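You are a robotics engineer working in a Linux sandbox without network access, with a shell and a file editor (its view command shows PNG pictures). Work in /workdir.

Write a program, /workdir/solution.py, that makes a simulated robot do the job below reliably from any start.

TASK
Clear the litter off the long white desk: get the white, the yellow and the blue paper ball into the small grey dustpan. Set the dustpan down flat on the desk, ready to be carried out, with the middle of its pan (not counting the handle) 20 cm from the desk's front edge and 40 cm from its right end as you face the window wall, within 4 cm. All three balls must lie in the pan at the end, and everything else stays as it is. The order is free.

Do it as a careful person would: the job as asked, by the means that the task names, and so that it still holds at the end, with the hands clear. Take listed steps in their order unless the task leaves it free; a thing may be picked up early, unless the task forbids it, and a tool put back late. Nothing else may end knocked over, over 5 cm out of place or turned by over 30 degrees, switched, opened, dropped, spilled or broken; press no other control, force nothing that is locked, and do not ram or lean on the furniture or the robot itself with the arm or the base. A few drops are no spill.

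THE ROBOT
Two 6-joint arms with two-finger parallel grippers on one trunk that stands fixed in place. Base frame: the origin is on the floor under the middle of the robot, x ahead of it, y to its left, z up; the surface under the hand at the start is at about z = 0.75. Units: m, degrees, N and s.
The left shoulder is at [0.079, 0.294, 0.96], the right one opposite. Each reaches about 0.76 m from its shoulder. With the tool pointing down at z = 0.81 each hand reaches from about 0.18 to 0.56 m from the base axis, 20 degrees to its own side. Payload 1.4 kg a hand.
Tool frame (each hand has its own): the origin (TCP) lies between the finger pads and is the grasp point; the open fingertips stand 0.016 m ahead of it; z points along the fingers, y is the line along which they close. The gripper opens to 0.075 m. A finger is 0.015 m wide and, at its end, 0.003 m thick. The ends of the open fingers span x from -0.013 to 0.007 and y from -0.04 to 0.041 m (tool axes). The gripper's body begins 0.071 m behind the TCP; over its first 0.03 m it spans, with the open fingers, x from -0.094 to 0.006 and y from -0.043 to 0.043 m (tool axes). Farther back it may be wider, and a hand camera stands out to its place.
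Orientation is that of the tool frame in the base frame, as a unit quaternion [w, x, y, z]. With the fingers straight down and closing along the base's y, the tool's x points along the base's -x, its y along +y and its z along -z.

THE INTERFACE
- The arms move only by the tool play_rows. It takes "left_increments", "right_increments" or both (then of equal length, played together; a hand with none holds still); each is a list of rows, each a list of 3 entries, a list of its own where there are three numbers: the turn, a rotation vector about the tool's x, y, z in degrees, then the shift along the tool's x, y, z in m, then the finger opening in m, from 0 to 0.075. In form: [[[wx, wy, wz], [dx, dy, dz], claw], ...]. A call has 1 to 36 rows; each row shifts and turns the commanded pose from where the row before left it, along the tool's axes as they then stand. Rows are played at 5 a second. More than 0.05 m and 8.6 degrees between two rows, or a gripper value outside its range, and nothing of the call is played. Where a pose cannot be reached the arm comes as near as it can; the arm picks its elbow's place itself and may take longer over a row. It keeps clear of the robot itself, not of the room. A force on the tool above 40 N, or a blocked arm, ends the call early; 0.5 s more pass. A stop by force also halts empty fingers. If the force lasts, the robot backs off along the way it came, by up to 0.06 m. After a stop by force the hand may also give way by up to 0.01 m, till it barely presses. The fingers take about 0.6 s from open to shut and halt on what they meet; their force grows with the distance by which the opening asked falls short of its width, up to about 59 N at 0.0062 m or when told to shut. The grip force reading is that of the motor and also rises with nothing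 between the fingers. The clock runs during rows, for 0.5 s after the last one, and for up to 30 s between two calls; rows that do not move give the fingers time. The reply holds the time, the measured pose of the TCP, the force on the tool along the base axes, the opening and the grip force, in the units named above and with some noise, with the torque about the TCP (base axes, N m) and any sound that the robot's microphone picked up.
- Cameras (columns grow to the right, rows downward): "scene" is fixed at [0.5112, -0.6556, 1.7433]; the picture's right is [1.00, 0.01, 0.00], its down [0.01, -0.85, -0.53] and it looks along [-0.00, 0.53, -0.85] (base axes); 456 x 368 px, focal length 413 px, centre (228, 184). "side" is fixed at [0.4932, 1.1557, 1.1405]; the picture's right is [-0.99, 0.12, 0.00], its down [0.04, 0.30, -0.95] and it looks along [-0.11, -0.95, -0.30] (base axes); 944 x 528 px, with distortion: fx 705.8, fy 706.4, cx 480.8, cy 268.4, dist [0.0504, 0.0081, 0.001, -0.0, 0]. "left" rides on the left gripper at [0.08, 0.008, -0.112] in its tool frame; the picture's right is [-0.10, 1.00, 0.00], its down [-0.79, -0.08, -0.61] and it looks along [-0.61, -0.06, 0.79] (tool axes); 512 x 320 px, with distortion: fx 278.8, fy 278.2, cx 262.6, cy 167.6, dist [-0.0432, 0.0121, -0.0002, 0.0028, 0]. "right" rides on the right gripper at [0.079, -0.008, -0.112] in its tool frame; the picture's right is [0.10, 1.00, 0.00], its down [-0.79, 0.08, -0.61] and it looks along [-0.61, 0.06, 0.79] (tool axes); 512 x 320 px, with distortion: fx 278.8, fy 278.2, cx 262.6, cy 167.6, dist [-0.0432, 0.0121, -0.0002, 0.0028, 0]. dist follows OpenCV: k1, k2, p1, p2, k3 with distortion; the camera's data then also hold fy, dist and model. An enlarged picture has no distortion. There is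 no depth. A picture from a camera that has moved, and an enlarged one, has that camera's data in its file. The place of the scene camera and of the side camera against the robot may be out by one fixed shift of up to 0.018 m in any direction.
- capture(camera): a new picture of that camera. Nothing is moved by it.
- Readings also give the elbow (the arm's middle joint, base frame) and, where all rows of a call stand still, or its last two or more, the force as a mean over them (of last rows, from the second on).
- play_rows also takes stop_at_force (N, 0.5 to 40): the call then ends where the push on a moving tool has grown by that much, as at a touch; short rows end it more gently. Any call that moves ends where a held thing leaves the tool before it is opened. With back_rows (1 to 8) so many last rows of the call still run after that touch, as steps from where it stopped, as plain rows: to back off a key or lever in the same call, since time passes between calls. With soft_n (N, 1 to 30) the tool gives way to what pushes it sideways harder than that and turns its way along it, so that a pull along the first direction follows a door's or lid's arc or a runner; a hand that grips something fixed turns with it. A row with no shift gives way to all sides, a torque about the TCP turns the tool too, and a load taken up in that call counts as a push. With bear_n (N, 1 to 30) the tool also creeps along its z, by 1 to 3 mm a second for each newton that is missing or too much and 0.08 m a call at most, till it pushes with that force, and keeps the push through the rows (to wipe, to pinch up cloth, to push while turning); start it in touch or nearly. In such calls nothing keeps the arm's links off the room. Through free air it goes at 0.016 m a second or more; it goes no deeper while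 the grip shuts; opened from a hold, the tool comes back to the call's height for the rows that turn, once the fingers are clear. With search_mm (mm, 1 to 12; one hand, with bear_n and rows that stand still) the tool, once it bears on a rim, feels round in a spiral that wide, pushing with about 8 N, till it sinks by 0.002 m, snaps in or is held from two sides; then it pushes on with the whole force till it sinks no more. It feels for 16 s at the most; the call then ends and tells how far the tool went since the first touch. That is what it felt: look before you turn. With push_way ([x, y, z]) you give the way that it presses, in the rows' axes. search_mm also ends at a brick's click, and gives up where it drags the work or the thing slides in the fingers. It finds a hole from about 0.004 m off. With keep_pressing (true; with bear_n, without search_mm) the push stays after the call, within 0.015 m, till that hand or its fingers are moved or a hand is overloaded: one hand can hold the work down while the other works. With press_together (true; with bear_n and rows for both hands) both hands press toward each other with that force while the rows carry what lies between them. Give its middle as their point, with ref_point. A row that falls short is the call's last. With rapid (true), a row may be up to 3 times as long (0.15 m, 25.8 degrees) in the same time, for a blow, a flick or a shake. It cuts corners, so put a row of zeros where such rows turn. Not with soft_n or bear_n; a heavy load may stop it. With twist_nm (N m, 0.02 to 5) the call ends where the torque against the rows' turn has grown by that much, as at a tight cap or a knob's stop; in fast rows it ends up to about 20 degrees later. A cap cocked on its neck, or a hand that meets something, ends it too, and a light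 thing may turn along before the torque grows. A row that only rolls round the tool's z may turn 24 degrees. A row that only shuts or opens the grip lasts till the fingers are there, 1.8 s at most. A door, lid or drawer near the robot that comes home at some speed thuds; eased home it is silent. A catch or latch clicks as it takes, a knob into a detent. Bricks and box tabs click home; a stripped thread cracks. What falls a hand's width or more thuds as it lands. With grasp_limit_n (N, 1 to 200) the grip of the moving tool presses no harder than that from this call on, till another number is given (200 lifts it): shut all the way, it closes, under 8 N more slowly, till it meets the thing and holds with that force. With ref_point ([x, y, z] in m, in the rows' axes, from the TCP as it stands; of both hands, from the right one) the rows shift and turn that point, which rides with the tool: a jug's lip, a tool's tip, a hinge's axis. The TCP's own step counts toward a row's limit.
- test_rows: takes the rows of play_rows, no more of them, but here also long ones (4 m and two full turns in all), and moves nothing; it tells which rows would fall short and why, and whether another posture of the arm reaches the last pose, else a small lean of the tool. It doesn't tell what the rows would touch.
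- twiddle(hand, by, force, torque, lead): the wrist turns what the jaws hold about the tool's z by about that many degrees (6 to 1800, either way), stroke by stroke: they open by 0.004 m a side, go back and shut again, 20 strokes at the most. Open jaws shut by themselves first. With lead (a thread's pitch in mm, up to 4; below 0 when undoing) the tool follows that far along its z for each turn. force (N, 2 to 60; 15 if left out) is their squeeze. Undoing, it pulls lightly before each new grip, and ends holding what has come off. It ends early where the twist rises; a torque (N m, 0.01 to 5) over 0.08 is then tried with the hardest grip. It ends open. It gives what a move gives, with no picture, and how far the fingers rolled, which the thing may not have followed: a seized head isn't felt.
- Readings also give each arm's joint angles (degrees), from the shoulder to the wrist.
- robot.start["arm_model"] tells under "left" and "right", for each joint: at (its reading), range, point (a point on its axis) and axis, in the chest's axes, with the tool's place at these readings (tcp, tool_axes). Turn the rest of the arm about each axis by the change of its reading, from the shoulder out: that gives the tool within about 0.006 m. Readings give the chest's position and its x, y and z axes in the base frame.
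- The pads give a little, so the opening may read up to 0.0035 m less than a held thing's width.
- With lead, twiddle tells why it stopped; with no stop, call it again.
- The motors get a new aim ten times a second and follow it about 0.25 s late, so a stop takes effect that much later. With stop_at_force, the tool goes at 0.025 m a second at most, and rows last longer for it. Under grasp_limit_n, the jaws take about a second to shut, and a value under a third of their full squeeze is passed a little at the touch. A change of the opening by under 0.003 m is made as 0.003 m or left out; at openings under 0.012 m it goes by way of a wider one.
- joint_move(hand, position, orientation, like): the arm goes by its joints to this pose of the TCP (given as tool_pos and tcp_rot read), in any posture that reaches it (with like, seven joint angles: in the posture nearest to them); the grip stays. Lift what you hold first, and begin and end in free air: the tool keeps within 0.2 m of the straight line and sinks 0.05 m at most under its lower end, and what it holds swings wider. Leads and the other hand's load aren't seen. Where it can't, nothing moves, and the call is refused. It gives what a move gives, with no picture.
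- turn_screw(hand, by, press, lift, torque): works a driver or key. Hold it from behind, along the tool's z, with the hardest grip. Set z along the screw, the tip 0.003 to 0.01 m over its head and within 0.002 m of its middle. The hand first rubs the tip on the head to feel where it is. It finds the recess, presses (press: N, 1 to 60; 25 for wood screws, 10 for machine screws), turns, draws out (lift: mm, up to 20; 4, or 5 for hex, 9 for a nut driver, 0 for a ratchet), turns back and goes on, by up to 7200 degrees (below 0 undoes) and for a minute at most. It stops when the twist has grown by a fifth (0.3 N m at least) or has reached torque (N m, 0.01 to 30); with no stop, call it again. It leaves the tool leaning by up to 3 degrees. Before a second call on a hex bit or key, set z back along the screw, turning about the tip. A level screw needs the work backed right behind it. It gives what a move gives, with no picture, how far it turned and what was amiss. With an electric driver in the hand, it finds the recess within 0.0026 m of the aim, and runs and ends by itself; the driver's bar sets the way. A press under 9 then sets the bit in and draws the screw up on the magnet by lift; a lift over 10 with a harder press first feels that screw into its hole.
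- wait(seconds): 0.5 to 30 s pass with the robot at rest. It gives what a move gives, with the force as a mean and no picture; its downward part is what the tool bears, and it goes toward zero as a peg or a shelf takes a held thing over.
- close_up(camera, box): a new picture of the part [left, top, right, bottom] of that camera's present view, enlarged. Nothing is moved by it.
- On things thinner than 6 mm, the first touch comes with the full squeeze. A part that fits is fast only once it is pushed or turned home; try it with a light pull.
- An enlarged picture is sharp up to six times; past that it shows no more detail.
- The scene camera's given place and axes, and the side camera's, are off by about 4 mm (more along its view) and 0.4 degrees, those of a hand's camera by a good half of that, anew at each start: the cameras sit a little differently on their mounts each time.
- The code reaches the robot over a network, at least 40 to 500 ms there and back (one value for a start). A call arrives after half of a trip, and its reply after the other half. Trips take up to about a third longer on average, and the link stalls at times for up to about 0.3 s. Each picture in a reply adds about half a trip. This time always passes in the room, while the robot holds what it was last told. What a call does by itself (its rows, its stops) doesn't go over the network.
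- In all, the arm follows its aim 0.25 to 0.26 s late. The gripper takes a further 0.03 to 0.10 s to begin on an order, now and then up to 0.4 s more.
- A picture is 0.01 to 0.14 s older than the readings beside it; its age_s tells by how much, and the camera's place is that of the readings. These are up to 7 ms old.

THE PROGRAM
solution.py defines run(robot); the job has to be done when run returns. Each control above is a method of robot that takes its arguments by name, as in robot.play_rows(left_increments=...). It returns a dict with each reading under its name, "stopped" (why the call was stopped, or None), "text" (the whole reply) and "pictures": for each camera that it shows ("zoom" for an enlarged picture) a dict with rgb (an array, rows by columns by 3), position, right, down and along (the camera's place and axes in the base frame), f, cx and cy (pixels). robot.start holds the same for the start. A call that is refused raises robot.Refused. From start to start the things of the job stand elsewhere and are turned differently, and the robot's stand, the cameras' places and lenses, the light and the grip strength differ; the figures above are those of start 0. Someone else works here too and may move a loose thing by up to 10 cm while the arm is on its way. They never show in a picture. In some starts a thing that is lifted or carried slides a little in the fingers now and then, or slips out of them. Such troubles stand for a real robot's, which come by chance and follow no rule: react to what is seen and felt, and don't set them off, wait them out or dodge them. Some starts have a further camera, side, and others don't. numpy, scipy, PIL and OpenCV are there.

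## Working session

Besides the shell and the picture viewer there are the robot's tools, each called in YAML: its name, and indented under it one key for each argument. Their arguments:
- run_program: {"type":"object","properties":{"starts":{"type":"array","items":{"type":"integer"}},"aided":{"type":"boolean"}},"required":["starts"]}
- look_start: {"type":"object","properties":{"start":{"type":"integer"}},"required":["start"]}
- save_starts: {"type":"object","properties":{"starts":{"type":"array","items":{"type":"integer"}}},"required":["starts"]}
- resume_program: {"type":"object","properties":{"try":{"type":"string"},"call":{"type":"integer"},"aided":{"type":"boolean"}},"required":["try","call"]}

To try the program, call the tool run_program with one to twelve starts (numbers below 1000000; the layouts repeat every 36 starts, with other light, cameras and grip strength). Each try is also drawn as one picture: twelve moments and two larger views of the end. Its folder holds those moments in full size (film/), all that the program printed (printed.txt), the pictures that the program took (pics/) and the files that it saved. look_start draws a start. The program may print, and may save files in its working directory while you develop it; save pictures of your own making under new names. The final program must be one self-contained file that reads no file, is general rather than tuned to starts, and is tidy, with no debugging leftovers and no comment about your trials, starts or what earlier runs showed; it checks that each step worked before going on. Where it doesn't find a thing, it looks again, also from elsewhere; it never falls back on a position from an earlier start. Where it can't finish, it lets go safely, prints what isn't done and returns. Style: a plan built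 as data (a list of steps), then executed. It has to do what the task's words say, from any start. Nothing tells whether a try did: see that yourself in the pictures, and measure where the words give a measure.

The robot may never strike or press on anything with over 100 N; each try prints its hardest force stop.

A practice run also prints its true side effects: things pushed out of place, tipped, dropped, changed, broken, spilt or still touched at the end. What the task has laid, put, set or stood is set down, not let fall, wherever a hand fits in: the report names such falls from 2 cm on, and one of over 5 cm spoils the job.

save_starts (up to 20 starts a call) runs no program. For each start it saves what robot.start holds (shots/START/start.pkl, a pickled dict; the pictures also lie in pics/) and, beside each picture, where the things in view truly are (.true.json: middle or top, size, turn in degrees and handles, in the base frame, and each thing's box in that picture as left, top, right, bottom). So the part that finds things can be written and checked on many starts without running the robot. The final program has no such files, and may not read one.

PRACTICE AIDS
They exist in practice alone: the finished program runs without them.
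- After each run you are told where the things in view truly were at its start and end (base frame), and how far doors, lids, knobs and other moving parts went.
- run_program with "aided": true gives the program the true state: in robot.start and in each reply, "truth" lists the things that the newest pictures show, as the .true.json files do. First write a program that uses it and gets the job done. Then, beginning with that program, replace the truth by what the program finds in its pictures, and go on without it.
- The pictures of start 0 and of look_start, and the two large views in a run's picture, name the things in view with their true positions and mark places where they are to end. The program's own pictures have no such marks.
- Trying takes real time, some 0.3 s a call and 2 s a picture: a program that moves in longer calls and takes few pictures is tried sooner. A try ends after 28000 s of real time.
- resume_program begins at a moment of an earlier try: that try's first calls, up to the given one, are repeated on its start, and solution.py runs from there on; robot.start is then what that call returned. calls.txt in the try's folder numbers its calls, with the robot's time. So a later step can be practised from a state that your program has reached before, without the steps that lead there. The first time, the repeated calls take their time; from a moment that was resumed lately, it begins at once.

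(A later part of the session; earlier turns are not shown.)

```bash
cd /workdir; wc -l src.py; cat src.py
```

```text
742 src.py
"""Sets a dustpan at its place on the desk and puts three paper balls into it.

The right hand carries the pan by its handle and leaves it with its mouth toward the litter. Each ball is then
picked up by the nearer hand and set down inside. The scene camera finds things and checks the results; the hand
cameras guide the last centimetres and stand in where the scene camera sees nothing.
"""
from collections import Counter, namedtuple
from functools import partial

import cv2
import numpy as np
from scipy.optimize import least_squares
from scipy.spatial.transform import Rotation as Rot

UP = np.array([0.0, 0.0, 1.0])
DESK_Z = 0.75
FROM_FRONT, FROM_END = 0.20, 0.40
COLOURS = ("white", "yellow", "blue")
BALL_R = 0.018
BALL_Z = DESK_Z + 0.016
OPEN = 0.075

# The pan's frame: origin on the desk under its floor, x toward the lip. Wire models hold the left half.
PAN_WIRES = [((-0.083, 0.000, 0.047), (-0.083, 0.119, 0.047)), ((-0.083, 0.119, 0.047), (-0.032, 0.120, 0.047)),
             ((-0.032, 0.120, 0.047), (0.122, 0.122, 0.008)), ((0.134, 0.000, 0.000), (0.134, 0.119, 0.000)),
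             ((0.092, 0.000, 0.008), (0.092, 0.115, 0.008)), ((-0.090, 0.010, 0.047), (-0.200, 0.011, 0.047))]
PAN_MIDDLE = np.array([0.010, 0.0, 0.0])
PAN_GRIP = np.array([-0.130, 0.0, 0.0])
PAN_GATE = np.array([0.190, 0.0, 0.0])
PAN_SPOTS = np.array([[0.025, -0.045, 0.0], [-0.015, 0.025, 0.0], [0.032, 0.060, 0.0]])
PAN_YAW = 90.0
GRIP_HEIGHT = 0.041
# The handle and the back wall beside it, about PAN_GRIP.
HANDLE_WIRES = [((0.047, 0.012, 0.047), (0.047, 0.050, 0.047)), ((0.049, 0.012, 0.000), (0.049, 0.050, 0.000)),
                ((0.040, 0.010, 0.047), (-0.065, 0.011, 0.047))]

Fit = namedtuple("Fit", "score place yaw")
Corner = namedtuple("Corner", "place slopes lengths")
Sighting = namedtuple("Sighting", "score place ray contrast")
Step = namedtuple("Step", "aim done act tries")


class Setback(Exception):
    """An action did not go as meant; the hand is to let go and the desk to be surveyed anew."""


def ramp(x, lo, hi):
    """0 at lo, 1 at hi, linear in between."""
    return np.clip((x - lo) / (hi - lo), 0.0, 1.0)


def turn(degrees):
    return Rot.from_euler("z", degrees, degrees=True).as_matrix()


def wrap(degrees):
    return (degrees + 180) % 360 - 180


def apart(a, b):
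    """The level distance between two points."""
    return float(np.hypot(a[0] - b[0], a[1] - b[1]))


def at_height(point, z):
    return np.array([point[0], point[1], z])


# ---------------------------------------------------------------------------------------------------- seeing

def blur(image, sigma):
    return cv2.GaussianBlur(image, (0, 0), sigma)


class Picture:
    """A picture with its camera's geometry. Colours are kept as ratios to the desk's own."""

    def __init__(self, data, shift=0.0, hidden=()):
        self.position = np.array(data["position"], float) + shift
        self.axes = np.array([data["right"], data["down"], data["along"]], float)
        self.focal = np.array([data["f"], data.get("fy", data["f"])], float)
        self.centre = np.array([data["cx"], data["cy"]], float) - 0.5
        self.dist = np.array(data.get("dist", np.zeros(5)), float)
        rgb = np.asarray(data["rgb"], np.float32) + 4
        self.size = np.array(rgb.shape[1::-1])
        self.clear = np.ones(rgb.shape[:2], np.float32)
        for hull in hidden:
            cv2.fillConvexPoly(self.clear, cv2.convexHull(self.pixels(hull).astype(np.int32)), 0.0)
        pale = rgb[(rgb.min(2) > 0.65 * rgb.max(2)) & (self.clear > 0)][::7]
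        desk = np.median(pale[pale[:, 1] >= np.median(pale[:, 1])], axis=0) if len(pale) else np.float32(255)
        self.ratio = rgb / desk

    def pixels(self, points):
        c = (np.asarray(points, float) - self.position) @ self.axes.T
        x, y = np.moveaxis(c[..., :2] / np.maximum(c[..., 2:], 1e-3), -1, 0)
        k1, k2, p1, p2, k3 = self.dist
        r2 = np.minimum(x * x + y * y, 2.0)
        gain = 1 + r2 * (k1 + r2 * (k2 + r2 * k3))
        bent = np.stack([x * gain + 2 * p1 * x * y + p2 * (r2 + 2 * x * x),
                         y * gain + 2 * p2 * x * y + p1 * (r2 + 2 * y * y)], -1)
        return bent * self.focal + self.centre

    def ray(self, pixel):
        flat = cv2.undistortPoints(((pixel - self.centre) / self.focal).reshape(1, 1, 2), np.eye(3), self.dist)
        ray = np.append(flat, 1.0) @ self.axes
        return ray / np.linalg.norm(ray)

    def on_plane(self, ray, z):
        return self.position + ray * (z - self.position[2]) / min(ray[2], -0.02)

    def box(self, point, reach):
        """The part (left, top, right, bottom) that shows a point's surroundings, or None."""
        middle = self.pixels(point)
        half = reach * self.focal[0] / max((point - self.position) @ self.axes[2], 0.05)
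        low, high = np.maximum(middle - half, 0).astype(int), np.minimum(middle + half, self.size).astype(int)
        return low.tolist() + high.tolist() if (high - low).min() > 24 else None

    def top_view(self, xs, ys, z):
        """The picture laid onto a level plane (rows: x, columns: y), as log colours and edges.

        An edge is a complex number x + iy of size 0 to 1 that points to the lighter side.
        """
        where = self.pixels(np.stack(np.broadcast_arrays(xs[:, None], ys[None, :], z), -1)).astype(np.float32)
        colour = np.log(blur(self.ratio, 0.9))
        light = np.ascontiguousarray(colour[..., 1])
        steep = np.hypot(cv2.Sobel(light, -1, 1, 0), cv2.Sobel(light, -1, 0, 1)) / 8
        grain = np.median(steep[self.clear > 0])
        strength = (ramp(steep, grain, 2 * grain + 0.035) * self.clear).astype(np.float32)
        strength[[0, 1, -2, -1]] = strength[:, [0, 1, -2, -1]] = 0
        colour = cv2.remap(colour, where, None, cv2.INTER_LINEAR, borderMode=cv2.BORDER_REPLICATE)
        rise_x, rise_y = np.gradient(colour[..., 1])
        rise = rise_x + 1j * rise_y
        return colour, cv2.remap(strength, where, None, cv2.INTER_LINEAR) * rise / (np.abs(rise) + 1e-6)


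def match_wires(picture, wires, near, reach, yaws, cell):
    """Slides and turns a wire model over the desk and gives its best fit to the picture's edges."""
    points, headings = [], []
    for a, b in np.concatenate([np.array(wires) * [1, mirror, 1] for mirror in (1, -1)]):
        count = max(2, round(np.linalg.norm(b - a) / (4.5 * cell)))
        points += [a + (b - a) * (i + 0.5) / count for i in range(count)]
        headings += [np.arctan2(b[1] - a[1], b[0] - a[0])] * count
    points, headings, storey = np.array(points), np.array(headings), 0.0078
    levels = np.round(points[:, 2] / storey).astype(int)
    n, rim = int(reach / cell), int(np.linalg.norm(points, axis=1).max() / cell) + 2
    steps = np.arange(-n - rim, n + rim + 1) * cell
    fields = {}
    for level in set(levels):
        edges = picture.top_view(near[0] + steps, near[1] + steps, DESK_Z + level * storey)[1]
        lines = -edges ** 2 / (np.abs(edges) + 1e-6)
        fields[level] = [blur(part.astype(np.float32), 0.8) for part in (lines.real, lines.imag)]
    fits = []
    for yaw in yaws:
        score = np.zeros((2 * n + 1, 2 * n + 1), np.float32)
        cells = np.round(points @ turn(yaw).T / cell).astype(int) + rim
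        for (i, j, _), level, angle in zip(cells, levels, 2 * (headings + np.radians(yaw))):
            for field, weight in zip(fields[level], (np.cos(angle), np.sin(angle))):
                score += np.float32(weight) * field[i:i + 2 * n + 1, j:j + 2 * n + 1]
        i, j = np.unravel_index(score.argmax(), score.shape)
        place = at_height(near, DESK_Z) + cell * np.array([i - n, j - n, 0])
        fits.append(Fit(float(score[i, j]) / len(points), place, yaw))
    return max(fits, key=lambda fit: fit.score)


def find_pan(picture, near, reach):
    rough = match_wires(picture, PAN_WIRES, near, reach, range(-180, 180, 4), 0.0035)
    return match_wires(picture, PAN_WIRES, rough.place, 0.015, rough.yaw + np.arange(-4, 4.1, 0.5), 0.0015)


def edge_runs(votes):
    """For each cell, the best sum of votes along a nearly level line from there to the right, and its slope."""
    best, slopes = np.full(votes.shape, -np.inf, np.float32), np.zeros(votes.shape)
    for slope in np.linspace(-0.16, 0.16, 64):
        shear = np.array([[1, 0, 0], [slope, 1, -slope * votes.shape[1] / 2]])
        level = cv2.warpAffine(votes, shear, votes.shape[::-1], flags=cv2.INTER_LINEAR | cv2.WARP_INVERSE_MAP)
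        runs = cv2.warpAffine(np.cumsum(level[:, ::-1], 1)[:, ::-1].copy(), shear, votes.shape[::-1])
        slopes[runs > best] = slope
        best = np.maximum(best, runs)
    return best, slopes


def find_corner(picture, x_range, y_range, cell):
    """The desk's front right corner, with the slopes and the seen lengths of its front edge and its end."""
    xs, ys = np.arange(*x_range, cell), np.arange(*y_range, cell)
    colour, edges = picture.top_view(xs, ys, DESK_Z)
    white = ramp(colour[..., 1], -1.1, -0.6) * ramp(np.abs(colour[..., 0] - colour[..., 2]), 0.3, 0.2)
    bare = blur((white * (1 - np.abs(edges))).astype(np.float32), 1.5)
    inset = round(0.018 / cell)
    runs = []
    for rise, desk in ((edges.real, bare), (edges.imag.T, bare.T)):
        votes = blur((np.maximum(rise, 0) ** 2 * np.roll(desk, -inset, 0)).astype(np.float32), 0.8)
        runs.append(edge_runs(cell * (votes - 0.12 * np.roll(desk, inset, 0) - 0.03)))
    (front, front_slopes), (end, end_slopes) = runs
    i, j = np.unravel_index((front + end.T).argmax(), front.shape)
    return Corner(np.array([xs[i], ys[j], DESK_Z]), (front_slopes[i, j], end_slopes[j, i]), (front[i, j], end[j, i]))


def disc(radius, inner=-1.0):
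    """A filter that takes the mean over a disc or ring."""
    n = int(np.ceil(radius)) + 1
    r = np.hypot(*np.mgrid[-n:n + 1, -n:n + 1])
    kernel = (ramp(r, radius + 0.5, radius - 0.5) * ramp(r, inner - 0.5, inner + 0.5)).astype(np.float32)
    return lambda image: cv2.filter2D(image.astype(np.float32), -1, kernel / kernel.sum(),
                                      borderType=cv2.BORDER_CONSTANT)


def paper_map(ratio, colour):
    """How much each pixel looks like crumpled paper of a colour (0 to 1), its creases' run and its lightness."""
    log = np.log(blur(np.maximum(ratio, 0.01), 0.7))
    light, red, blue = log[..., 1], blur(log[..., 0] - log[..., 1], 0.8), blur(log[..., 2] - log[..., 1], 0.8)
    fine = light - blur(light, 2.5)
    slope = (cv2.Sobel(fine, -1, 1, 0) + 1j * cv2.Sobel(fine, -1, 0, 1)) / 8
    floor = np.clip(2 * np.percentile(np.abs(slope), 25), 0.014, 0.022)
    creases = ramp(np.abs(slope), floor, floor + 0.012).astype(np.float32)
    run = creases * np.exp(2j * np.angle(slope))
    creases = cv2.morphologyEx(creases, cv2.MORPH_CLOSE, cv2.getStructuringElement(cv2.MORPH_ELLIPSE, (5, 5)))
    if colour == "yellow":
        hue = ramp(blue, -0.28, -0.45) * ramp(red, -0.04, 0.04) * ramp(red, 0.32, 0.22)
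    elif colour == "blue":
        hue = ramp(blue - red, 0.07, 0.16) * ramp(blue - red, 0.62, 0.45) * ramp(blue, -0.02, 0.03)
    else:
        hue = ramp(blue - red, 0.13, 0.06) * ramp(blue - red, -0.24, -0.14) * ramp(np.abs(red + blue), 0.2, 0.1)
        hue = cv2.erode((hue * ramp(light, -1.25, -0.85)).astype(np.float32), np.ones((3, 3)))
    return hue * ramp(light, -1.7, -1.3) * creases, run, light


def find_balls(picture, colour, near, reach):
    """Ball-sized round patches of crumpled paper within reach of a point, the best first."""
    box = picture.box(near, reach + 4 * BALL_R)
    if box is None:
        return []
    radius = BALL_R * picture.focal[0] / np.linalg.norm(near - picture.position)
    scale = min(14.0 / radius, 1.8)
    ratio, clear = (cv2.resize(image[box[1]:box[3], box[0]:box[2]], None, fx=scale, fy=scale,
                               interpolation=cv2.INTER_AREA if scale < 1 else cv2.INTER_CUBIC)
                    for image in (picture.ratio, picture.clear))
    paper, run, light = paper_map(ratio, colour)
    paper = paper * np.clip(clear, 0, 1)
    rows, cols = np.mgrid[:paper.shape[0], :paper.shape[1]]
    found = []
    for size in radius * scale * 1.17 ** np.arange(-2, 4):
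        core, whole, ring = disc(0.9 * size), disc(1.15 * size), disc(1.7 * size, 1.2 * size)
        one_way = np.hypot(core(run.real), core(run.imag)) / (core(np.abs(run)) + 1e-3)
        score = (core(paper) - ring(paper)) * ramp(one_way, 0.6, 0.3)
        contrast, moments = core(light) - ring(light), np.dstack([whole(paper * k) for k in (cols, rows, 1)])
        for v, u in zip(*np.nonzero((score > 0.3) & (score == cv2.dilate(score, np.ones((9, 9)))))):
            ray = picture.ray((moments[v, u, :2] / moments[v, u, 2] + 0.5) / scale - 0.5 + box[:2])
            if np.linalg.norm(np.cross(near - picture.position, ray)) < reach:
                place = picture.on_plane(ray, near[2])
                distance = np.linalg.norm((near if reach < 0.1 else place) - picture.position)
                across = size / scale * distance / picture.focal[0] / BALL_R
                fitting = ramp(across, 0.65, 0.85) * ramp(across, 1.9, 1.5)
                found.append(Sighting(float(score[v, u] * fitting), place, ray, float(contrast[v, u])))
    return sorted(found, key=lambda sighting: -sighting.score)


def triangulate(views, guess):
    """Where a ball lies by the arm's readings, and how the hand is turned against them.

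    Each view holds the hand's position and axes as read, and the camera's place and ray in those axes. Also gives
    how far the last ray passes from the ball.
    """
    def misses(ball, skew):
        back = Rot.from_rotvec(-skew).as_matrix()
        return [np.cross(back @ rot.T @ (ball - pos) - eye, ray) for pos, rot, eye, ray in views]

    def residuals(x):
        weighed = [miss / (0.0008 + 0.012 * np.linalg.norm(guess - view[0]))
                   for miss, view in zip(misses(x[:3], x[3:]), views)]
        return np.concatenate(weighed + [(x[:3] - at_height(guess, BALL_Z)) / [0.03, 0.03, 0.011], x[3:] / 0.055])

    x = least_squares(residuals, np.append(guess, np.zeros(3)), x_scale=0.01).x
    return x[:3], Rot.from_rotvec(x[3:]).as_matrix(), np.linalg.norm(misses(x[:3], x[3:])[-1])


# ---------------------------------------------------------------------------------------------------- moving

def attitude(azimuth, tilt, yaw=None):
    """Tool axes with the fingers leaning outward along an azimuth, and rolled so that the hand faces a yaw."""
    roll = 0.0 if yaw is None else yaw - azimuth
    return Rot.from_euler("ZYZ", [azimuth, -tilt, roll], degrees=True).as_matrix() @ np.diag([-1.0, 1.0, -1.0])


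def tilt_of(rot):
    return np.degrees(np.arccos(np.clip(-rot[2, 2], -1, 1)))


class Arm:
    """One arm. Its rows are relative, so it keeps account of the commanded pose (aim, aim_rot)."""

    def __init__(self, robot, side):
        self.robot, self.side, self.outward = robot, side, 1 if side == "left" else -1
        model, chest = robot.start["arm_model"][side], np.array(robot.start["chest position"])
< truncated lines 296-448 >
..._Z)


# ---------------------------------------------------------------------------------------------------- the job

class Job:
    """What is known of the desk, the checks on it and the actions. All places are as the arms read them."""

    def __init__(self, robot):
        self.robot = robot
        self.left, self.right = self.arms = Arm(robot, "left"), Arm(robot, "right")
        self.scene_shift = np.zeros(3)
        self.scene = self.pan = self.corner = self.corner_by_hand = None
        self.pan_in_scene = False
        self.close_ups, self.inside = {}, {}
        self.misses = {colour: [] for colour in COLOURS}
        self.slack = 0.012

    def scene_picture(self):
        return Picture(self.robot.capture(camera="scene")["pictures"]["scene"], self.scene_shift)

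    def close_up(self, point, reach):
        """The scene camera's enlarged picture of a place, taken once a survey; None if it is out of view."""
        box = self.scene.box(point, reach)
        if box is not None and tuple(box) not in self.close_ups:
            data = self.robot.close_up(camera="scene", box=box)["pictures"]["zoom"]
            self.close_ups[tuple(box)] = Picture(data, self.scene_shift)
        return box and self.close_ups[tuple(box)]

    def pan_point(self, local):
        return self.pan.place + turn(self.pan.yaw) @ local

    def in_pan_frame(self, point):
        return (point - self.pan.place) @ turn(self.pan.yaw)

    def on_pan_floor(self, point):
        x, y, _ = self.in_pan_frame(point)
        return -0.085 < x < 0.062 and abs(y) < 0.115

    def nearer_arm(self, point):
        return min(self.arms, key=lambda arm: apart(point, arm.base))

    def park(self):
        for arm in self.arms:
            arm.recover()

    def survey(self):
        """With both arms out of the way: finds the desk's corner, the pan and the balls in it."""
        self.park()
        self.scene, self.close_ups, self.inside = self.scene_picture(), {}, {}
        if self.corner is None or not self.corner_in_scene():
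            self.corner = find_corner(self.scene, (0.05, 0.85), (-0.9, 0.5), 0.003)
            note("corner", mm(self.corner.place), np.round(self.corner.slopes, 3), np.round(self.corner.lengths, 2))  #DBG
        if not self.corner_in_scene() and self.corner_by_hand is None:
            self.corner_by_hand = self.look_at_corner()
        middle = np.array([0.52, -0.1, DESK_Z])
        self.pan = find_pan(self.scene, middle, 0.35)
        self.pan_in_scene = self.pan.score > 0.5
        note("pan %.2f" % self.pan.score, mm(self.pan.place), self.pan.yaw)  #DBG
        if not self.pan_in_scene:
            fits = [find_pan(picture, middle, 0.35) for picture, _ in self.right.look_outs()]
            self.park()
            self.pan = max(fits + [self.pan], key=lambda fit: fit.score)
            if self.pan.score < 0.28:
                self.pan = None
                return
        self.inside = self.balls_in(self.close_up(self.pan.place, 0.22))

    def corner_in_scene(self):
        return min(self.corner.lengths) > 0.22

    def look_at_corner(self):
        """The desk's corner as the right hand sees it, first from high up and then from close above; or None."""
        arm = self.right
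        for start in ([0.17, -0.21, 0], [0.21, -0.28, 0], [0.15, -0.17, 0]):
            pos = at_height(arm.base + start, DESK_Z + 0.21)
            for _ in range(2):
                arm.move((pos, attitude(0, 0)))
                corner = find_corner(arm.look(), (0.05, 0.65), (-0.85, -0.25), 0.002)
                note("hand corner", mm(corner.place), np.round(corner.slopes, 3), np.round(corner.lengths, 2))  #DBG
                if corner.lengths[1] < 0.08 or not 0.18 < apart(corner.place, arm.base) < 0.48:
                    break
                if pos[2] < DESK_Z + 0.1 and apart(corner.place, pos) < 0.06:
                    self.park()
                    return corner
                pos = corner.place + [0.02, 0.0, 0.085]
        self.park()
        return None

    def goal(self):
        """Where the pan's middle is to be, or None if the desk's edges are not known."""
        (x, y, z), (front, end), lengths = self.corner
        if not self.corner_in_scene():
            if self.corner_by_hand is None:
                return None
            by_hand = self.corner_by_hand
            if lengths[0] > 0.22:
                x, y, end = x + front * (by_hand.place[1] - y), by_hand.place[1], -front
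            else:
                (x, y, z), (front, end), _ = by_hand
        dx, dy = np.linalg.solve([[1, -front], [-end, 1]], [FROM_FRONT, FROM_END])
        return np.array([x + dx, y + dy, z])

    def balls_in(self, picture):
        """The places of the balls that a picture shows on the pan's floor, by colour."""
        inside = {}
        for colour in COLOURS if picture else ():
            for seen in find_balls(picture, colour, at_height(self.pan.place, BALL_Z + 0.004), 0.15):
                stands_out = colour != "white" or seen.contrast > 0.15
                if seen.score > 0.45 and stands_out and self.on_pan_floor(seen.place):
                    note("  in pan", colour, "%.2f %.2f" % (seen.score, seen.contrast), mm(self.in_pan_frame(seen.place)))  #DBG
                    inside[colour] = seen.place
                    break
        return inside

    def desk_views(self, with_hands):
        """Pictures of the desk within reach, from ever other places, each with a point in its middle."""
        for y in (0.16, -0.2):
            middle = np.array([0.53, y, BALL_Z])
            picture = self.close_up(middle, 0.3)
            if picture:
                yield picture, middle
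        for arm in self.arms if with_hands else ():
            yield from arm.look_outs()
            arm.park()

    def locate_ball(self, colour, with_hands=True):
        """Where a ball lies outside the pan, or None."""
        best_score, best = 0.5, None
        for picture, middle in self.desk_views(with_hands):
            for seen in find_balls(picture, colour, middle, 0.45):
                x, y, _ = self.in_pan_frame(seen.place)
                if seen.place[0] < 0.2 or self.on_pan_floor(seen.place) or (-0.24 < x < 0 and abs(y) < 0.04):
                    continue
                score = seen.score * ramp(apart(seen.place, self.nearer_arm(seen.place).base), 0.82, 0.68)
                score *= 0.85 ** sum(apart(seen.place, miss) < 0.04 for miss in self.misses[colour])
                if score > best_score:
                    best_score, best = score, seen.place
            note(" seek", colour, "%.2f" % best_score, None if best is None else mm(best))  #DBG
            if best_score > 0.76:
                break
        return best

    def nearest_first(self):
        """The colours in an order in which the hand need not reach over a ball."""
        def distance(colour):
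            place = self.locate_ball(colour, with_hands=False) if self.pan else None
            return np.inf if place is None else apart(place, self.nearer_arm(place).base)

        return sorted(COLOURS, key=distance)

    def pan_in_place(self):
        goal = self.goal()
        if self.pan is None or goal is None:
            return False
        note("pan off", mm(self.pan_point(PAN_MIDDLE) - goal))  #DBG
        if apart(self.pan_point(PAN_MIDDLE), goal) > self.slack or abs(wrap(self.pan.yaw - PAN_YAW)) > 20:
            return False
        self.slack = max(self.slack, 0.018)
        return True

    def ball_in_pan(self, colour):
        return colour in self.inside

    def grip_handle(self):
        """Finds the handle with the right hand's camera and takes it; gives the yaw at which the hand sees it."""
        arm, expected = self.right, self.pan_point(PAN_GRIP)
        handle, lift = self.pan._replace(place=expected), GRIP_HEIGHT * UP
        tilt = arm.least_tilt([expected + lift, expected + lift + 0.1 * UP], 45, self.pan.yaw)
        for height, reach in ((0.11, 0.11), (0.05, 0.035)):
            rot = attitude(arm.azimuth(expected), tilt, handle.yaw)
            arm.move((handle.place + lift + height * (0.6 * UP - 0.4 * rot[:, 2]) + 0.015 * rot[:, 0], rot))
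            handle = match_wires(arm.look(), HANDLE_WIRES, handle.place, reach, handle.yaw + np.arange(-16, 17), 0.001)
            note(" handle %.2f" % handle.score, mm(handle.place - expected), handle.yaw - self.pan.yaw, "tilt", tilt)  #DBG
            if handle.score < 0.35 or apart(handle.place, expected) > (0.055 if self.pan_in_scene else 0.11):
                raise Setback("the dustpan's handle is not where it was")
        if self.pan_in_scene:
            self.scene_shift = self.scene_shift + handle.place - expected
            self.corner = self.corner._replace(place=self.corner.place + handle.place - expected)
        rot = attitude(arm.azimuth(expected), tilt, handle.yaw)
        arm.settle(handle.place + lift - 0.04 * rot[:, 2], rot, within=0.006)
        arm.settle(handle.place + lift, rot, within=0.004)
        arm.fingers(0, grasp_limit_n=200)
        note(" handle width", mm(arm.width), mm(arm.pos - handle.place))  #DBG
        if not 0.016 < arm.width < 0.036:
            raise Setback("the fingers missed the dustpan's handle")
        return handle, tilt

    def move_pan(self):
        """Carries the pan just over the desk, turning it late on the way and bringing the hand upright."""
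        if self.pan is None or self.goal() is None:
            raise Setback("the dustpan or the desk's corner is not in sight")
        arm, lever = self.right, PAN_GRIP - PAN_MIDDLE
        handle, tilt = self.grip_handle()
        middle = at_height(handle.place - turn(self.pan.yaw) @ lever, arm.pos[2])
        way, swing = at_height(self.goal() - middle, 0), wrap(PAN_YAW - self.pan.yaw)
        poses = []
        for part in np.linspace(0, 1, 9):
            pos = middle + part * way + turn(self.pan.yaw + swing * part ** 2) @ lever + 0.014 * UP
            poses.append((pos, attitude(arm.azimuth(pos), tilt * (1 - part), handle.yaw + swing * part ** 2)))
        arm.move(*poses, step=0.015)
        pos, rot = poses[-1]
        arm.settle(pos - 0.007 * UP, rot, within=0.004)
        arm.touch_down()
        arm.let_go(OPEN)
        self.slack = min(self.slack + 0.002, 0.022)

    def grip_ball(self, arm, colour, guess):
        """Closes in on a ball along the fingers, looking from four places, and takes it; gives the hand's lean."""
        ball, views, lean = guess, [], -2.0
        rot, arm.opening = arm.ball_attitude(ball, lean), 0.061
        if arm.parked:
            arm.move((at_height(ball - 0.19 * rot[:, 2], DESK_Z + 0.19), rot), step=0.048)
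        for offset, reach in (((0.025, 0.0, -0.16), 0.065), ((0.0, 0.03, -0.095), 0.035),
                              ((0.0, -0.03, -0.095), 0.025), ((0.0, 0.0, -0.045), 0.02)):
            if len(views) < 3:
                arm.move((ball + rot @ offset, rot), step=0.025)
            else:
                rot = arm.ball_attitude(ball, lean)
                arm.settle(ball + rot @ offset + 0.005 * UP, rot, within=0.005)
            picture = arm.look()
            found = find_balls(picture, colour, ball, reach)
            if not found or found[0].score < 0.42:
                note("  lost", found and found[0].score)  #DBG
                self.misses[colour].append(guess)
                raise Setback(f"the {colour} ball is not where it was")
            views.append((arm.pos, arm.rot, (picture.position - arm.pos) @ arm.rot, found[0].ray @ arm.rot))
            ball, skew, miss = triangulate(views, guess)
            lean = tilt_of(arm.rot @ skew) - tilt_of(arm.rot)
            note("  view %.2f" % found[0].score, mm(ball), "lean %.1f miss %.1f tilt %.0f" % (lean, miss * 1000, tilt_of(arm.rot)), mm(arm.pos - arm.aim))  #DBG
            if miss > 0.008:
                raise Setback(f"the {colour} ball has moved")
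        arm.settle(ball + 0.002 * UP + 0.005 * at_height(rot[:, 2], 0), rot)
        arm.fingers(0, grasp_limit_n=15)
        note(" ball width", mm(arm.width))  #DBG
        if not 0.014 < arm.width < 0.048:
            self.misses[colour].append(guess)
            raise Setback(f"the fingers missed the {colour} ball")
        return lean

    def free_spot(self):
        """The first spot on the pan's floor with no ball near it, else the freest."""
        def room(spot):
            return min([0.045] + [apart(self.pan_point(spot), ball) for ball in self.inside.values()])

        return max(PAN_SPOTS, key=room)

    def collect(self, colour):
        """Picks a ball up, carries it low through the pan's mouth and sets it down."""
        guess = self.locate_ball(colour) if self.pan else None
        if guess is None:
            raise Setback(f"the {colour} ball or the dustpan is not in sight")
        arm, spot = self.nearer_arm(guess), self.free_spot()
        (self.right if arm is self.left else self.left).park()
        lean = self.grip_ball(arm, colour, guess)
        height = 0.045 if self.in_pan_frame(arm.pos)[0] > 0.05 else 0.08
        lifted = arm.pos + height * UP - 0.03 * at_height(arm.rot[:, 2], 0)
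        gate = at_height(self.pan_point(PAN_GATE + [0, spot[1] / 2, 0]), BALL_Z + height)
        arm.move((lifted + 0.008 * UP, arm.aim_rot), step=0.015)
        arm.move((gate + 0.008 * UP, arm.ball_attitude(gate, lean)), step=0.025)
        pan = find_pan(self.scene_picture(), self.pan.place, 0.14)
        note(" pan at gate %.2f" % pan.score, mm(pan.place - self.pan.place), mm(arm.pos - gate))  #DBG
        if pan.score > 0.55:
            self.pan = pan
        above = at_height(self.pan_point(spot), BALL_Z + 0.034)
        arm.settle(above, arm.ball_attitude(above, lean), within=0.007, step=0.025)
        if arm.width < 0.01:
            raise Setback(f"the {colour} ball has slipped out")
        arm.touch_down()
        arm.let_go(0.016)


def execute(job, plan):
    """Takes up the first step that is not done, and surveys the desk after each action, till none is left."""
    tried = Counter()
    while True:
        step = next((step for step in plan if tried[step.aim] < step.tries and not step.done()), None)
        if step is None:
            return
        tried[step.aim] += 1
        note("==", step.aim)  #DBG
        try:
            step.act()
        except (Setback, job.robot.Refused) as trouble:
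            print(f"Setback: {trouble}")
        job.survey()


def run(robot):
    job = Job(robot)
    job.survey()
    plan = [Step("set the dustpan at its place", job.pan_in_place, job.move_pan, 8)]
    plan += [Step(f"put the {colour} ball into the dustpan", partial(job.ball_in_pan, colour),
                  partial(job.collect, colour), 6) for colour in job.nearest_first()]
    execute(job, plan)
    undone = [step.aim for step in plan if not step.done()]
    print("Not done: " + "; ".join(undone) if undone else "Done.")
```

```bash
cd /workdir; ls runs/011_start28 runs/011_start28/film; cat runs/011_start28/notes.txt | head -150
```

```text
runs/011_start28:
calls.txt
film
film.png
notes.txt
pics
printed.txt
solution.py

runs/011_start28/film:
00_0s.png
01_37s.png
02_73s.png
03_106s.png
04_149s.png
05_201s.png
06_237s.png
07_316s.png
08_413s.png
09_500s.png
10_560s.png
11_592s.png
   reach ['row 1 (row 1: joint 4 at its end (1 is at the shoulder); short by 0.018 m and 0.0 degrees)']
corner [ 206 -504  750] [ 0.003 -0.074] [0.64 0.01]
hand corner [ 200 -560  750] [-0.023  0.028] [0.22 0.35]
hand corner [ 194 -560  750] [-0.003  0.023] [0.06 0.17]
pan 0.81 [ 499 -164  750] -13.5
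 seek white 0.82 [548 250 766]
 seek yellow 0.99 [601 107 766]
 seek blue 0.98 [716 138 766]
pan off [102  -6   0]
== set the dustpan at its place
 handle 0.62 [-10 -10   0] 2.0 tilt 0
 handle 0.65 [ -9 -11   0] 2.0 tilt 0
   settle [-5 -3 -1] [-2 -1 -3] [ 29. 103.  48.]
   settle [-1  0 -3] [-1 -1 -4] [ 35. 105.  40.]
 handle width 22 [-1  1 38]
   settle [2 1 2] [3 2 1] [ 28. 114.  38.]
   down [ 5  3 -9] 38
corner [ 197 -543  750] [ 0.003 -0.023] [0.66 0.02]
pan 0.86 [ 404 -173  750] 90.5
pan off [ 6 -2  0]
== put the white ball into the dustpan
 seek white 0.82 [540 240 766]
  view 0.83 [544 235 767] lean -0.2 miss 0.1 tilt 13 [ 1 -1 -5]
  view 0.87 [534 237 766] lean -2.7 miss 1.1 tilt 14 [0 1 3]
  view 0.85 [543 226 756] lean -1.5 miss 2.0 tilt 13 [-2  1 -7]
   settle [ 4 -1  1] [ 2  1 -5] [51. 71. 44.]
  view 0.83 [539 226 754] lean -3.6 miss 0.8 tilt 15 [ 2 -2  6]
   settle [ 1  0 12] [ -2   1 -30] [55. 72. 38.]
 ball width 27
 pan at gate 0.84 [0 0 0] [-4  2  9]
   settle [4 0 2] [ 4 -2 -1] [57. 68. 16.]
   down [  7  -8 -10] 42
corner [ 197 -543  750] [ 0.003 -0.023] [0.65 0.02]
pan 0.87 [ 404 -172  750] 90.5
  in pan white 0.82 0.58 [ 56 -58  20]
pan off [ 6 -1  0]
== put the yellow ball into the dustpan
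 seek yellow 0.99 [592  96 766]
  view 0.99 [606  79 770] lean -1.1 miss 0.3 tilt 33 [1 1 6]
  view 0.98 [596  85 769] lean -3.2 miss 0.7 tilt 33 [-1 -3  5]
  view 0.99 [605  74 763] lean -2.7 miss 1.6 tilt 31 [-3  2 -9]
   settle [ 1  0 -2] [ 1  2 -8] [51. 78. 14.]
  view 0.99 [603  73 766] lean -2.0 miss 0.4 tilt 37 [ 0 -2  6]
   settle [-1  0  9] [  3  -2 -30] [61. 64. 20.]
PRINT Setback: stopped in row 2 (left hand): the force on the tool passed its limit at 40 N (the readings are from after the stop); the commanded pose is now the measured one
corner [ 197 -543  750] [ 0.003 -0.023] [0.65 0.02]
pan 0.87 [ 404 -172  750] 90.5
  in pan white 0.82 0.58 [ 57 -58  20]
pan off [ 6 -1  0]
== put the yellow ball into the dustpan
 seek yellow 0.99 [585 104 766]
  view 0.99 [597  89 769] lean -0.9 miss 0.3 tilt 29 [1 3 7]
  view 0.98 [586  95 769] lean -3.3 miss 0.8 tilt 29 [0 0 5]
  view 1.00 [594  83 763] lean -2.5 miss 1.7 tilt 27 [-2  1 -7]
   settle [-1  0 -4] [ 0  2 -8] [51. 75. 21.]
  view 0.99 [593  83 765] lean -2.0 miss 0.3 tilt 33 [-1 -2  4]
   settle [-3  1  8] [ 10  -5 -28] [63. 58. 30.]
 ball width 0
PRINT Setback: the fingers missed the yellow ball
corner [ 197 -543  750] [ 0.003 -0.023] [0.66 0.02]
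pan 0.87 [ 404 -172  750] 90.5
  in pan white 0.84 0.59 [ 57 -58  20]
pan off [ 6 -1  0]
== put the yellow ball into the dustpan
 seek yellow 0.85 [578 121 766]
  view 0.99 [588 103 768] lean -0.8 miss 0.2 tilt 26 [0 0 4]
  view 0.93 [578 109 769] lean -3.0 miss 0.8 tilt 27 [ 1 -1  6]
  view 0.99 [585  98 763] lean -2.3 miss 1.6 tilt 25 [-3  1 -7]
   settle [ 1 -1  2] [ 0  0 -6] [49. 76. 23.]
  view 0.98 [584  96 764] lean -2.3 miss 0.5 tilt 31 [1 0 8]
   settle [-7  4  8] [ 17  -8 -23] [63. 58. 35.]
 ball width 22
 pan at gate 0.86 [0 0 0] [3 1 3]
   settle [-1  0 -1] [-1 -3 -3] [56. 68. 20.]
   down [ 5 -8 -9] 40
corner [ 197 -543  750] [ 0.003 -0.023] [0.66 0.02]
pan 0.86 [ 404 -172  750] 90.5
  in pan white 0.83 0.59 [ 57 -58  20]
  in pan yellow 0.98 0.22 [13 22 20]
pan off [ 6 -1  0]
== put the blue ball into the dustpan
 seek blue 0.98 [708 126 766]
  view 0.94 [721 107 776] lean -2.5 miss 0.6 tilt 54 [2 0 5]
  view 1.00 [714 112 774] lean -3.7 miss 0.6 tilt 54 [-2 -2  6]
  view 0.99 [720 105 774] lean -3.3 miss 1.5 tilt 53 [ 0  1 -2]
   settle [-1  0 -4] [ 1  1 -6] [62. 67. -3.]
  view 0.96 [716 104 777] lean -2.3 miss 0.6 tilt 54 [-2  0  2]
   settle [3 0 4] [ -6   1 -16] [75. 46.  2.]
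 ball width 0
PRINT Setback: the fingers missed the blue ball
corner [ 197 -543  750] [ 0.003 -0.023] [0.65 0.02]
pan 0.87 [ 404 -172  750] 90.5
  in pan white 0.83 0.59 [ 57 -59  20]
  in pan yellow 0.98 0.21 [13 22 20]
pan off [ 6 -1  0]
== put the blue ball into the dustpan
 seek blue 0.83 [691 131 766]
  view 0.98 [705 115 775] lean -2.2 miss 0.6 tilt 52 [2 1 8]
  view 0.97 [689 117 774] lean -3.7 miss 0.6 tilt 53 [ 1 -2  5]
  view 0.96 [699 105 774] lean -3.0 miss 2.1 tilt 51 [ -2   2 -11]
   settle [ 3 -1  3] [ 0  4 -9] [57. 75. -7.]
  view 0.99 [699 106 775] lean -2.8 miss 0.2 tilt 55 [ 3 -4 11]
   settle [ 5 -1  6] [-10   3 -28] [70. 58. -6.]
 ball width 0
PRINT Setback: the fingers missed the blue ball
corner [ 197 -543  750] [ 0.003 -0.023] [0.65 0.02]
pan 0.86 [ 404 -172  750] 90.5
  in pan white 0.84 0.59 [ 57 -58  20]
  in pan yellow 0.98 0.21 [13 22 20]
pan off [ 6 -1  0]
== put the blue ball into the dustpan
 seek blue 0.71 [679 139 766]
 seek blue 0.71 [679 139 766]
 seek blue 0.71 [679 139 766]
 seek blue 0.71 [679 139 766]
 seek blue 0.71 [679 139 766]
 seek blue 0.71 [679 139 766]
 seek blue 0.72 [678 149 766]
 seek blue 0.72 [678 149 766]
  view 0.99 [690 124 774] lean -2.0 miss 0.5 tilt 49 [2 2 7]
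  view 0.97 [681 126 773] lean -3.2 miss 0.4 tilt 49 [ 2 -2  6]
  view 0.99 [688 118 773] lean -2.9 miss 1.7 tilt 47 [-2  2 -9]
   settle [-1  1 -4] [-4  1 -8] [55. 80. -8.]
  view 0.98 [683 116 776] lean -2.2 miss 0.7 tilt 53 [3 0 4]
   settle [ 3 -1  4] [ -5  -3 -21] [65. 65. -5.]
 ball width 0
PRINT Setback: the fingers missed the blue ball
corner [ 197 -543  750] [ 0.003 -0.023] [0.65 0.02]
pan 0.86 [ 404 -172  750] 90.5
  in pan white 0.81 0.59 [ 57 -58  20]
  in pan yellow 0.98 0.21 [13 22 20]
pan off [ 6 -1  0]
== put the blue ball into the dustpan
 seek blue 0.71 [663 143 766]
 seek blue 0.71 [663 143 766]
 seek blue 0.71 [663 143 766]
 seek blue 0.72 [733 115 766]
 seek blue 0.72 [733 115 766]
 seek blue 0.72 [733 115 766]
 seek blue 0.72 [733 115 766]
 seek blue 0.72 [733 115 766]
  view 1.00 [725 110 763] lean 0.6 miss 0.2 tilt 55 [ 3 -2 10]
  view 0.97 [680 114 769] lean -2.4 miss 1.8 tilt 55 [ 0 -2  5]
  view 0.91 [677 114 772] lean -2.4 miss 2.0 tilt 53 [-2  4 -6]
   settle [-1  0 -3] [ -3   1 -10] [54. 80. -5.]
  view 0.98 [675 117 772] lean -2.5 miss 0.8 tilt 51 [ 2 -1  7]
PRINT Setback: stopped in row 5 (left hand): the force on the tool passed its limit at 40 N (the readings are from after the stop); the commanded pose is now the measured one
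corner [ 197 -543  750] [ 0.003 -0.023] [0.64 0.02]
pan 0.86 [ 404 -172  750] 90.5
  in pan white 0.82 0.59 [ 57 -58  20]
```

```bash
cd /workdir; sed -n 285,452p src.py
```

```text
    return np.degrees(np.arccos(np.clip(-rot[2, 2], -1, 1)))


class Arm:
    """One arm. Its rows are relative, so it keeps account of the commanded pose (aim, aim_rot)."""

    def __init__(self, robot, side):
        self.robot, self.side, self.outward = robot, side, 1 if side == "left" else -1
        model, chest = robot.start["arm_model"][side], np.array(robot.start["chest position"])
        joints = [i for i, (low, high) in enumerate(model["range"]) if high > low]
        self.rest, self.limits = (np.radians(np.array(model[key])[joints]) for key in ("at", "range"))
        self.pivots, self.axes = np.array(model["point"])[joints] + chest, np.array(model["axis"])[joints]
        self.rest_pos = np.array(model["tcp"]) + chest
        self.rest_rot = Rot.from_matrix(np.array(model["tool_axes"]).T).as_matrix()
        self.base = self.pivots[0]
        self.read(robot.start)
        self.aim, self.aim_rot, self.opening, self.parked = self.pos, self.rot, OPEN, False
        self.eye = self.rot.T @ (robot.start["pictures"][side]["position"] - self.pos)

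    def read(self, reply):
        self.pos = np.array(reply[f"{self.side}_tool_pos"])
        self.rot = Rot.from_quat(np.roll(reply[f"{self.side}_tcp_rot"], -1)).as_matrix()
        self.width, self.joints = reply[f"{self.side}_grip_width"], reply[f"{self.side}_joint angles"]

    def azimuth(self, point):
        return np.degrees(np.arctan2(point[1] - self.base[1], point[0] - self.base[0]))

    def elbow_bend(self, pos, rot):
        """The elbow's angle in degrees at a pose, 0 where the pose is out of reach."""
        angles = self.rest.copy()
        for _ in range(60):
            spin, shift, pivots, axes = np.eye(3), np.zeros(3), [], []
            for axis, pivot, angle in zip(self.axes, self.pivots, angles - self.rest):
                pivots.append(spin @ pivot + shift)
                axes.append(spin @ axis)
                joint = Rot.from_rotvec(axis * angle).as_matrix()
                spin, shift = spin @ joint, shift + spin @ (pivot - joint @ pivot)
            tool = spin @ self.rest_pos + shift
            error = np.append(pos - tool, 0.3 * Rot.from_matrix(rot @ (spin @ self.rest_rot).T).as_rotvec())
            if np.linalg.norm(error) < 5e-4:
                return np.degrees(angles[2])
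            jacobian = np.vstack([np.cross(axes, tool - np.array(pivots)).T, 0.3 * np.array(axes).T])
            change = jacobian.T @ np.linalg.solve(jacobian @ jacobian.T + 1e-4 * np.eye(6), error)
            angles = np.clip(angles + change * min(1, 0.3 / np.abs(change).max()), *(self.limits + [0.03, -0.03]).T)
        return 0.0

    def least_tilt(self, points, bend, yaw=None):
        """The least tilt at which the hand gets to all the points with the elbow bent that far."""
        for tilt in range(0, 58, 2):
            if all(self.elbow_bend(p, attitude(self.azimuth(points[0]), tilt, yaw)) > bend for p in points):
                return tilt
        return 58

    def ball_attitude(self, point, lean):
        """Tool axes for a ball: tilted till the elbow is well bent, but with the hand's camera clear of the desk.

        lean is by how much the hand is truly tilted farther than it reads.
        """
        wanted = max(self.least_tilt([point], 48) + 4 + max(-lean, 0), 14)
        return attitude(self.azimuth(point), max(min(wanted, 51 - lean), self.least_tilt([point], 30)))

    def play(self, rows, **options):
        self.parked = False
        for first in range(0, len(rows), 36):
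            reply = self.robot.play_rows(**{f"{self.side}_increments": rows[first:first + 36]}, **options)
            self.read(reply)
            if reply["stopped"]:
                self.aim, self.aim_rot = self.pos, self.rot
                raise Setback(reply["stopped"])
            if any("out of reach" in key for key in reply):
                note("   reach", [v for k, v in reply.items() if "out of reach" in k])  #DBG
                self.aim, self.aim_rot = self.pos, self.rot

    def still_rows(self, count):
        return [[[0, 0, 0], [0, 0, 0], self.opening]] * count

    def move(self, *poses, step=0.04):
        """Goes straight from pose to pose, by a step a row."""
        rows = []
        for pos, rot in poses:
            way, swing = pos - self.aim, Rot.from_matrix(self.aim_rot.T @ rot).as_rotvec(degrees=True)
            count = int(np.ceil(max(np.linalg.norm(way) / step, np.linalg.norm(swing) / min(8, 200 * step), 1)))
            for i in range(count):
                axes = self.aim_rot @ Rot.from_rotvec(swing * i / count, degrees=True).as_matrix()
                rows.append([(swing / count).tolist(), (axes.T @ way / count).tolist(), self.opening])
            self.aim, self.aim_rot = pos, rot
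        self.play(rows + self.still_rows(1))

    def settle(self, pos, rot, within=0.0025, step=0.012):
        """Brings the readings to a pose, making up for the joints' lag by a bounded lead."""
        for _ in range(4):
            lead = self.aim - self.pos
            self.move((pos + lead * min(1, 0.03 / (np.linalg.norm(lead) + 1e-6)), rot), step=step)
            if np.linalg.norm(self.pos - pos) < within:
                break
        note("   settle", mm(self.pos - pos), mm(self.aim - pos), np.round(self.joints)[[1, 3, 4]])  #DBG

    def fingers(self, opening, **options):
        self.opening = min(opening, OPEN)
        self.play(self.still_rows(2), **options)

    def touch_down(self):
        """Lowers what the hand holds till the desk or the pan bears it."""
        for _ in range(3):
            before = self.pos
            self.play(self.still_rows(10), bear_n=2, push_way=(self.aim_rot.T @ -UP).tolist())
            self.aim = self.aim + self.pos - before
            note("   down", mm(self.pos - before), mm(self.pos[2] - DESK_Z))  #DBG
            if before[2] - self.pos[2] < 0.012:
                break

    def let_go(self, by):
        """Opens the fingers and lifts them straight off."""
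        self.fingers(self.width + by)
        self.move((at_height(self.aim, self.pos[2] + 0.06), self.aim_rot), step=0.015)

    def park(self):
        """Folds the arm to its side, out of the scene camera's way, and puts its account right."""
        if self.parked:
            return
        azimuth = 52 * self.outward
        pos, rot = at_height(self.base + turn(azimuth) @ [0.28, 0, 0], DESK_Z + 0.22), attitude(azimuth, 15)
        self.move((at_height(self.aim, max(self.aim[2], DESK_Z + 0.12)) - 0.03 * self.aim_rot[:, 2], self.aim_rot))
        self.opening = OPEN
        self.move((pos, rot), step=0.048)
        self.read(self.robot.joint_move(hand=self.side, position=pos.tolist(), like=list(self.joints),
                                        orientation=np.roll(Rot.from_matrix(rot).as_quat(), 1).tolist()))
        self.aim, self.aim_rot, self.parked = pos, rot, True

    def recover(self):
        """Sets down whatever the hand still holds and parks."""
        for _ in range(3):
            try:
                if self.opening == 0:
                    if self.width > 0.01:
                        self.touch_down()
                    self.let_go(0.025)
                return self.park()
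            except (Setback, self.robot.Refused) as trouble:
                print(f"The {self.side} arm is held up: {trouble}")

    def look(self):
        """A picture of the hand's camera, taken at rest, with the gripper masked."""
        for _ in range(5):
            data = self.robot.capture(camera=self.side)["pictures"][self.side]
            if np.linalg.norm(self.pos + self.rot @ self.eye - data["position"]) < 0.0015:
                break
            note("   moving", mm(self.pos + self.rot @ self.eye - data["position"]))  #DBG
            self.read(self.robot.wait(seconds=0.5))
        finger = np.array([[0.010, -0.002, 0.020], [0.010, 0.008, 0.020], [-0.020, -0.003, 0.016],
                           [-0.050, -0.004, -0.070], [0.008, -0.004, -0.070], [0.011, 0.026, -0.065],
                           [-0.030, 0.026, -0.070]]) + [0, self.width / 2, 0]
        body = np.array([[x, y, -0.07] for x in (-0.03, 0.015) for y in (-0.062, 0.0, 0.062)])
        return Picture(data, hidden=[self.pos + part @ self.rot.T for part in (finger, finger * [1, -1, 1], body)])

    def look_outs(self):
        """Pictures of the desk before this arm from above, each with a point in its middle."""
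        for x, y, tilt in ((0.27, 0.13, 8), (0.31, 0.19, 28), (0.31, 0.05, 28)):
            pos = at_height(self.base + [x, -self.outward * y, 0], DESK_Z + 0.21)
            self.move((pos, attitude(0, tilt)), step=0.048)
            picture = self.look()
            yield picture, picture.on_plane(picture.ray(picture.size * [0.5, 0.33]), BALL_Z)


# ---------------------------------------------------------------------------------------------------- the job

class Job:
    """What is known of the desk, the checks on it and the actions. All places are as the arms read them."""
```

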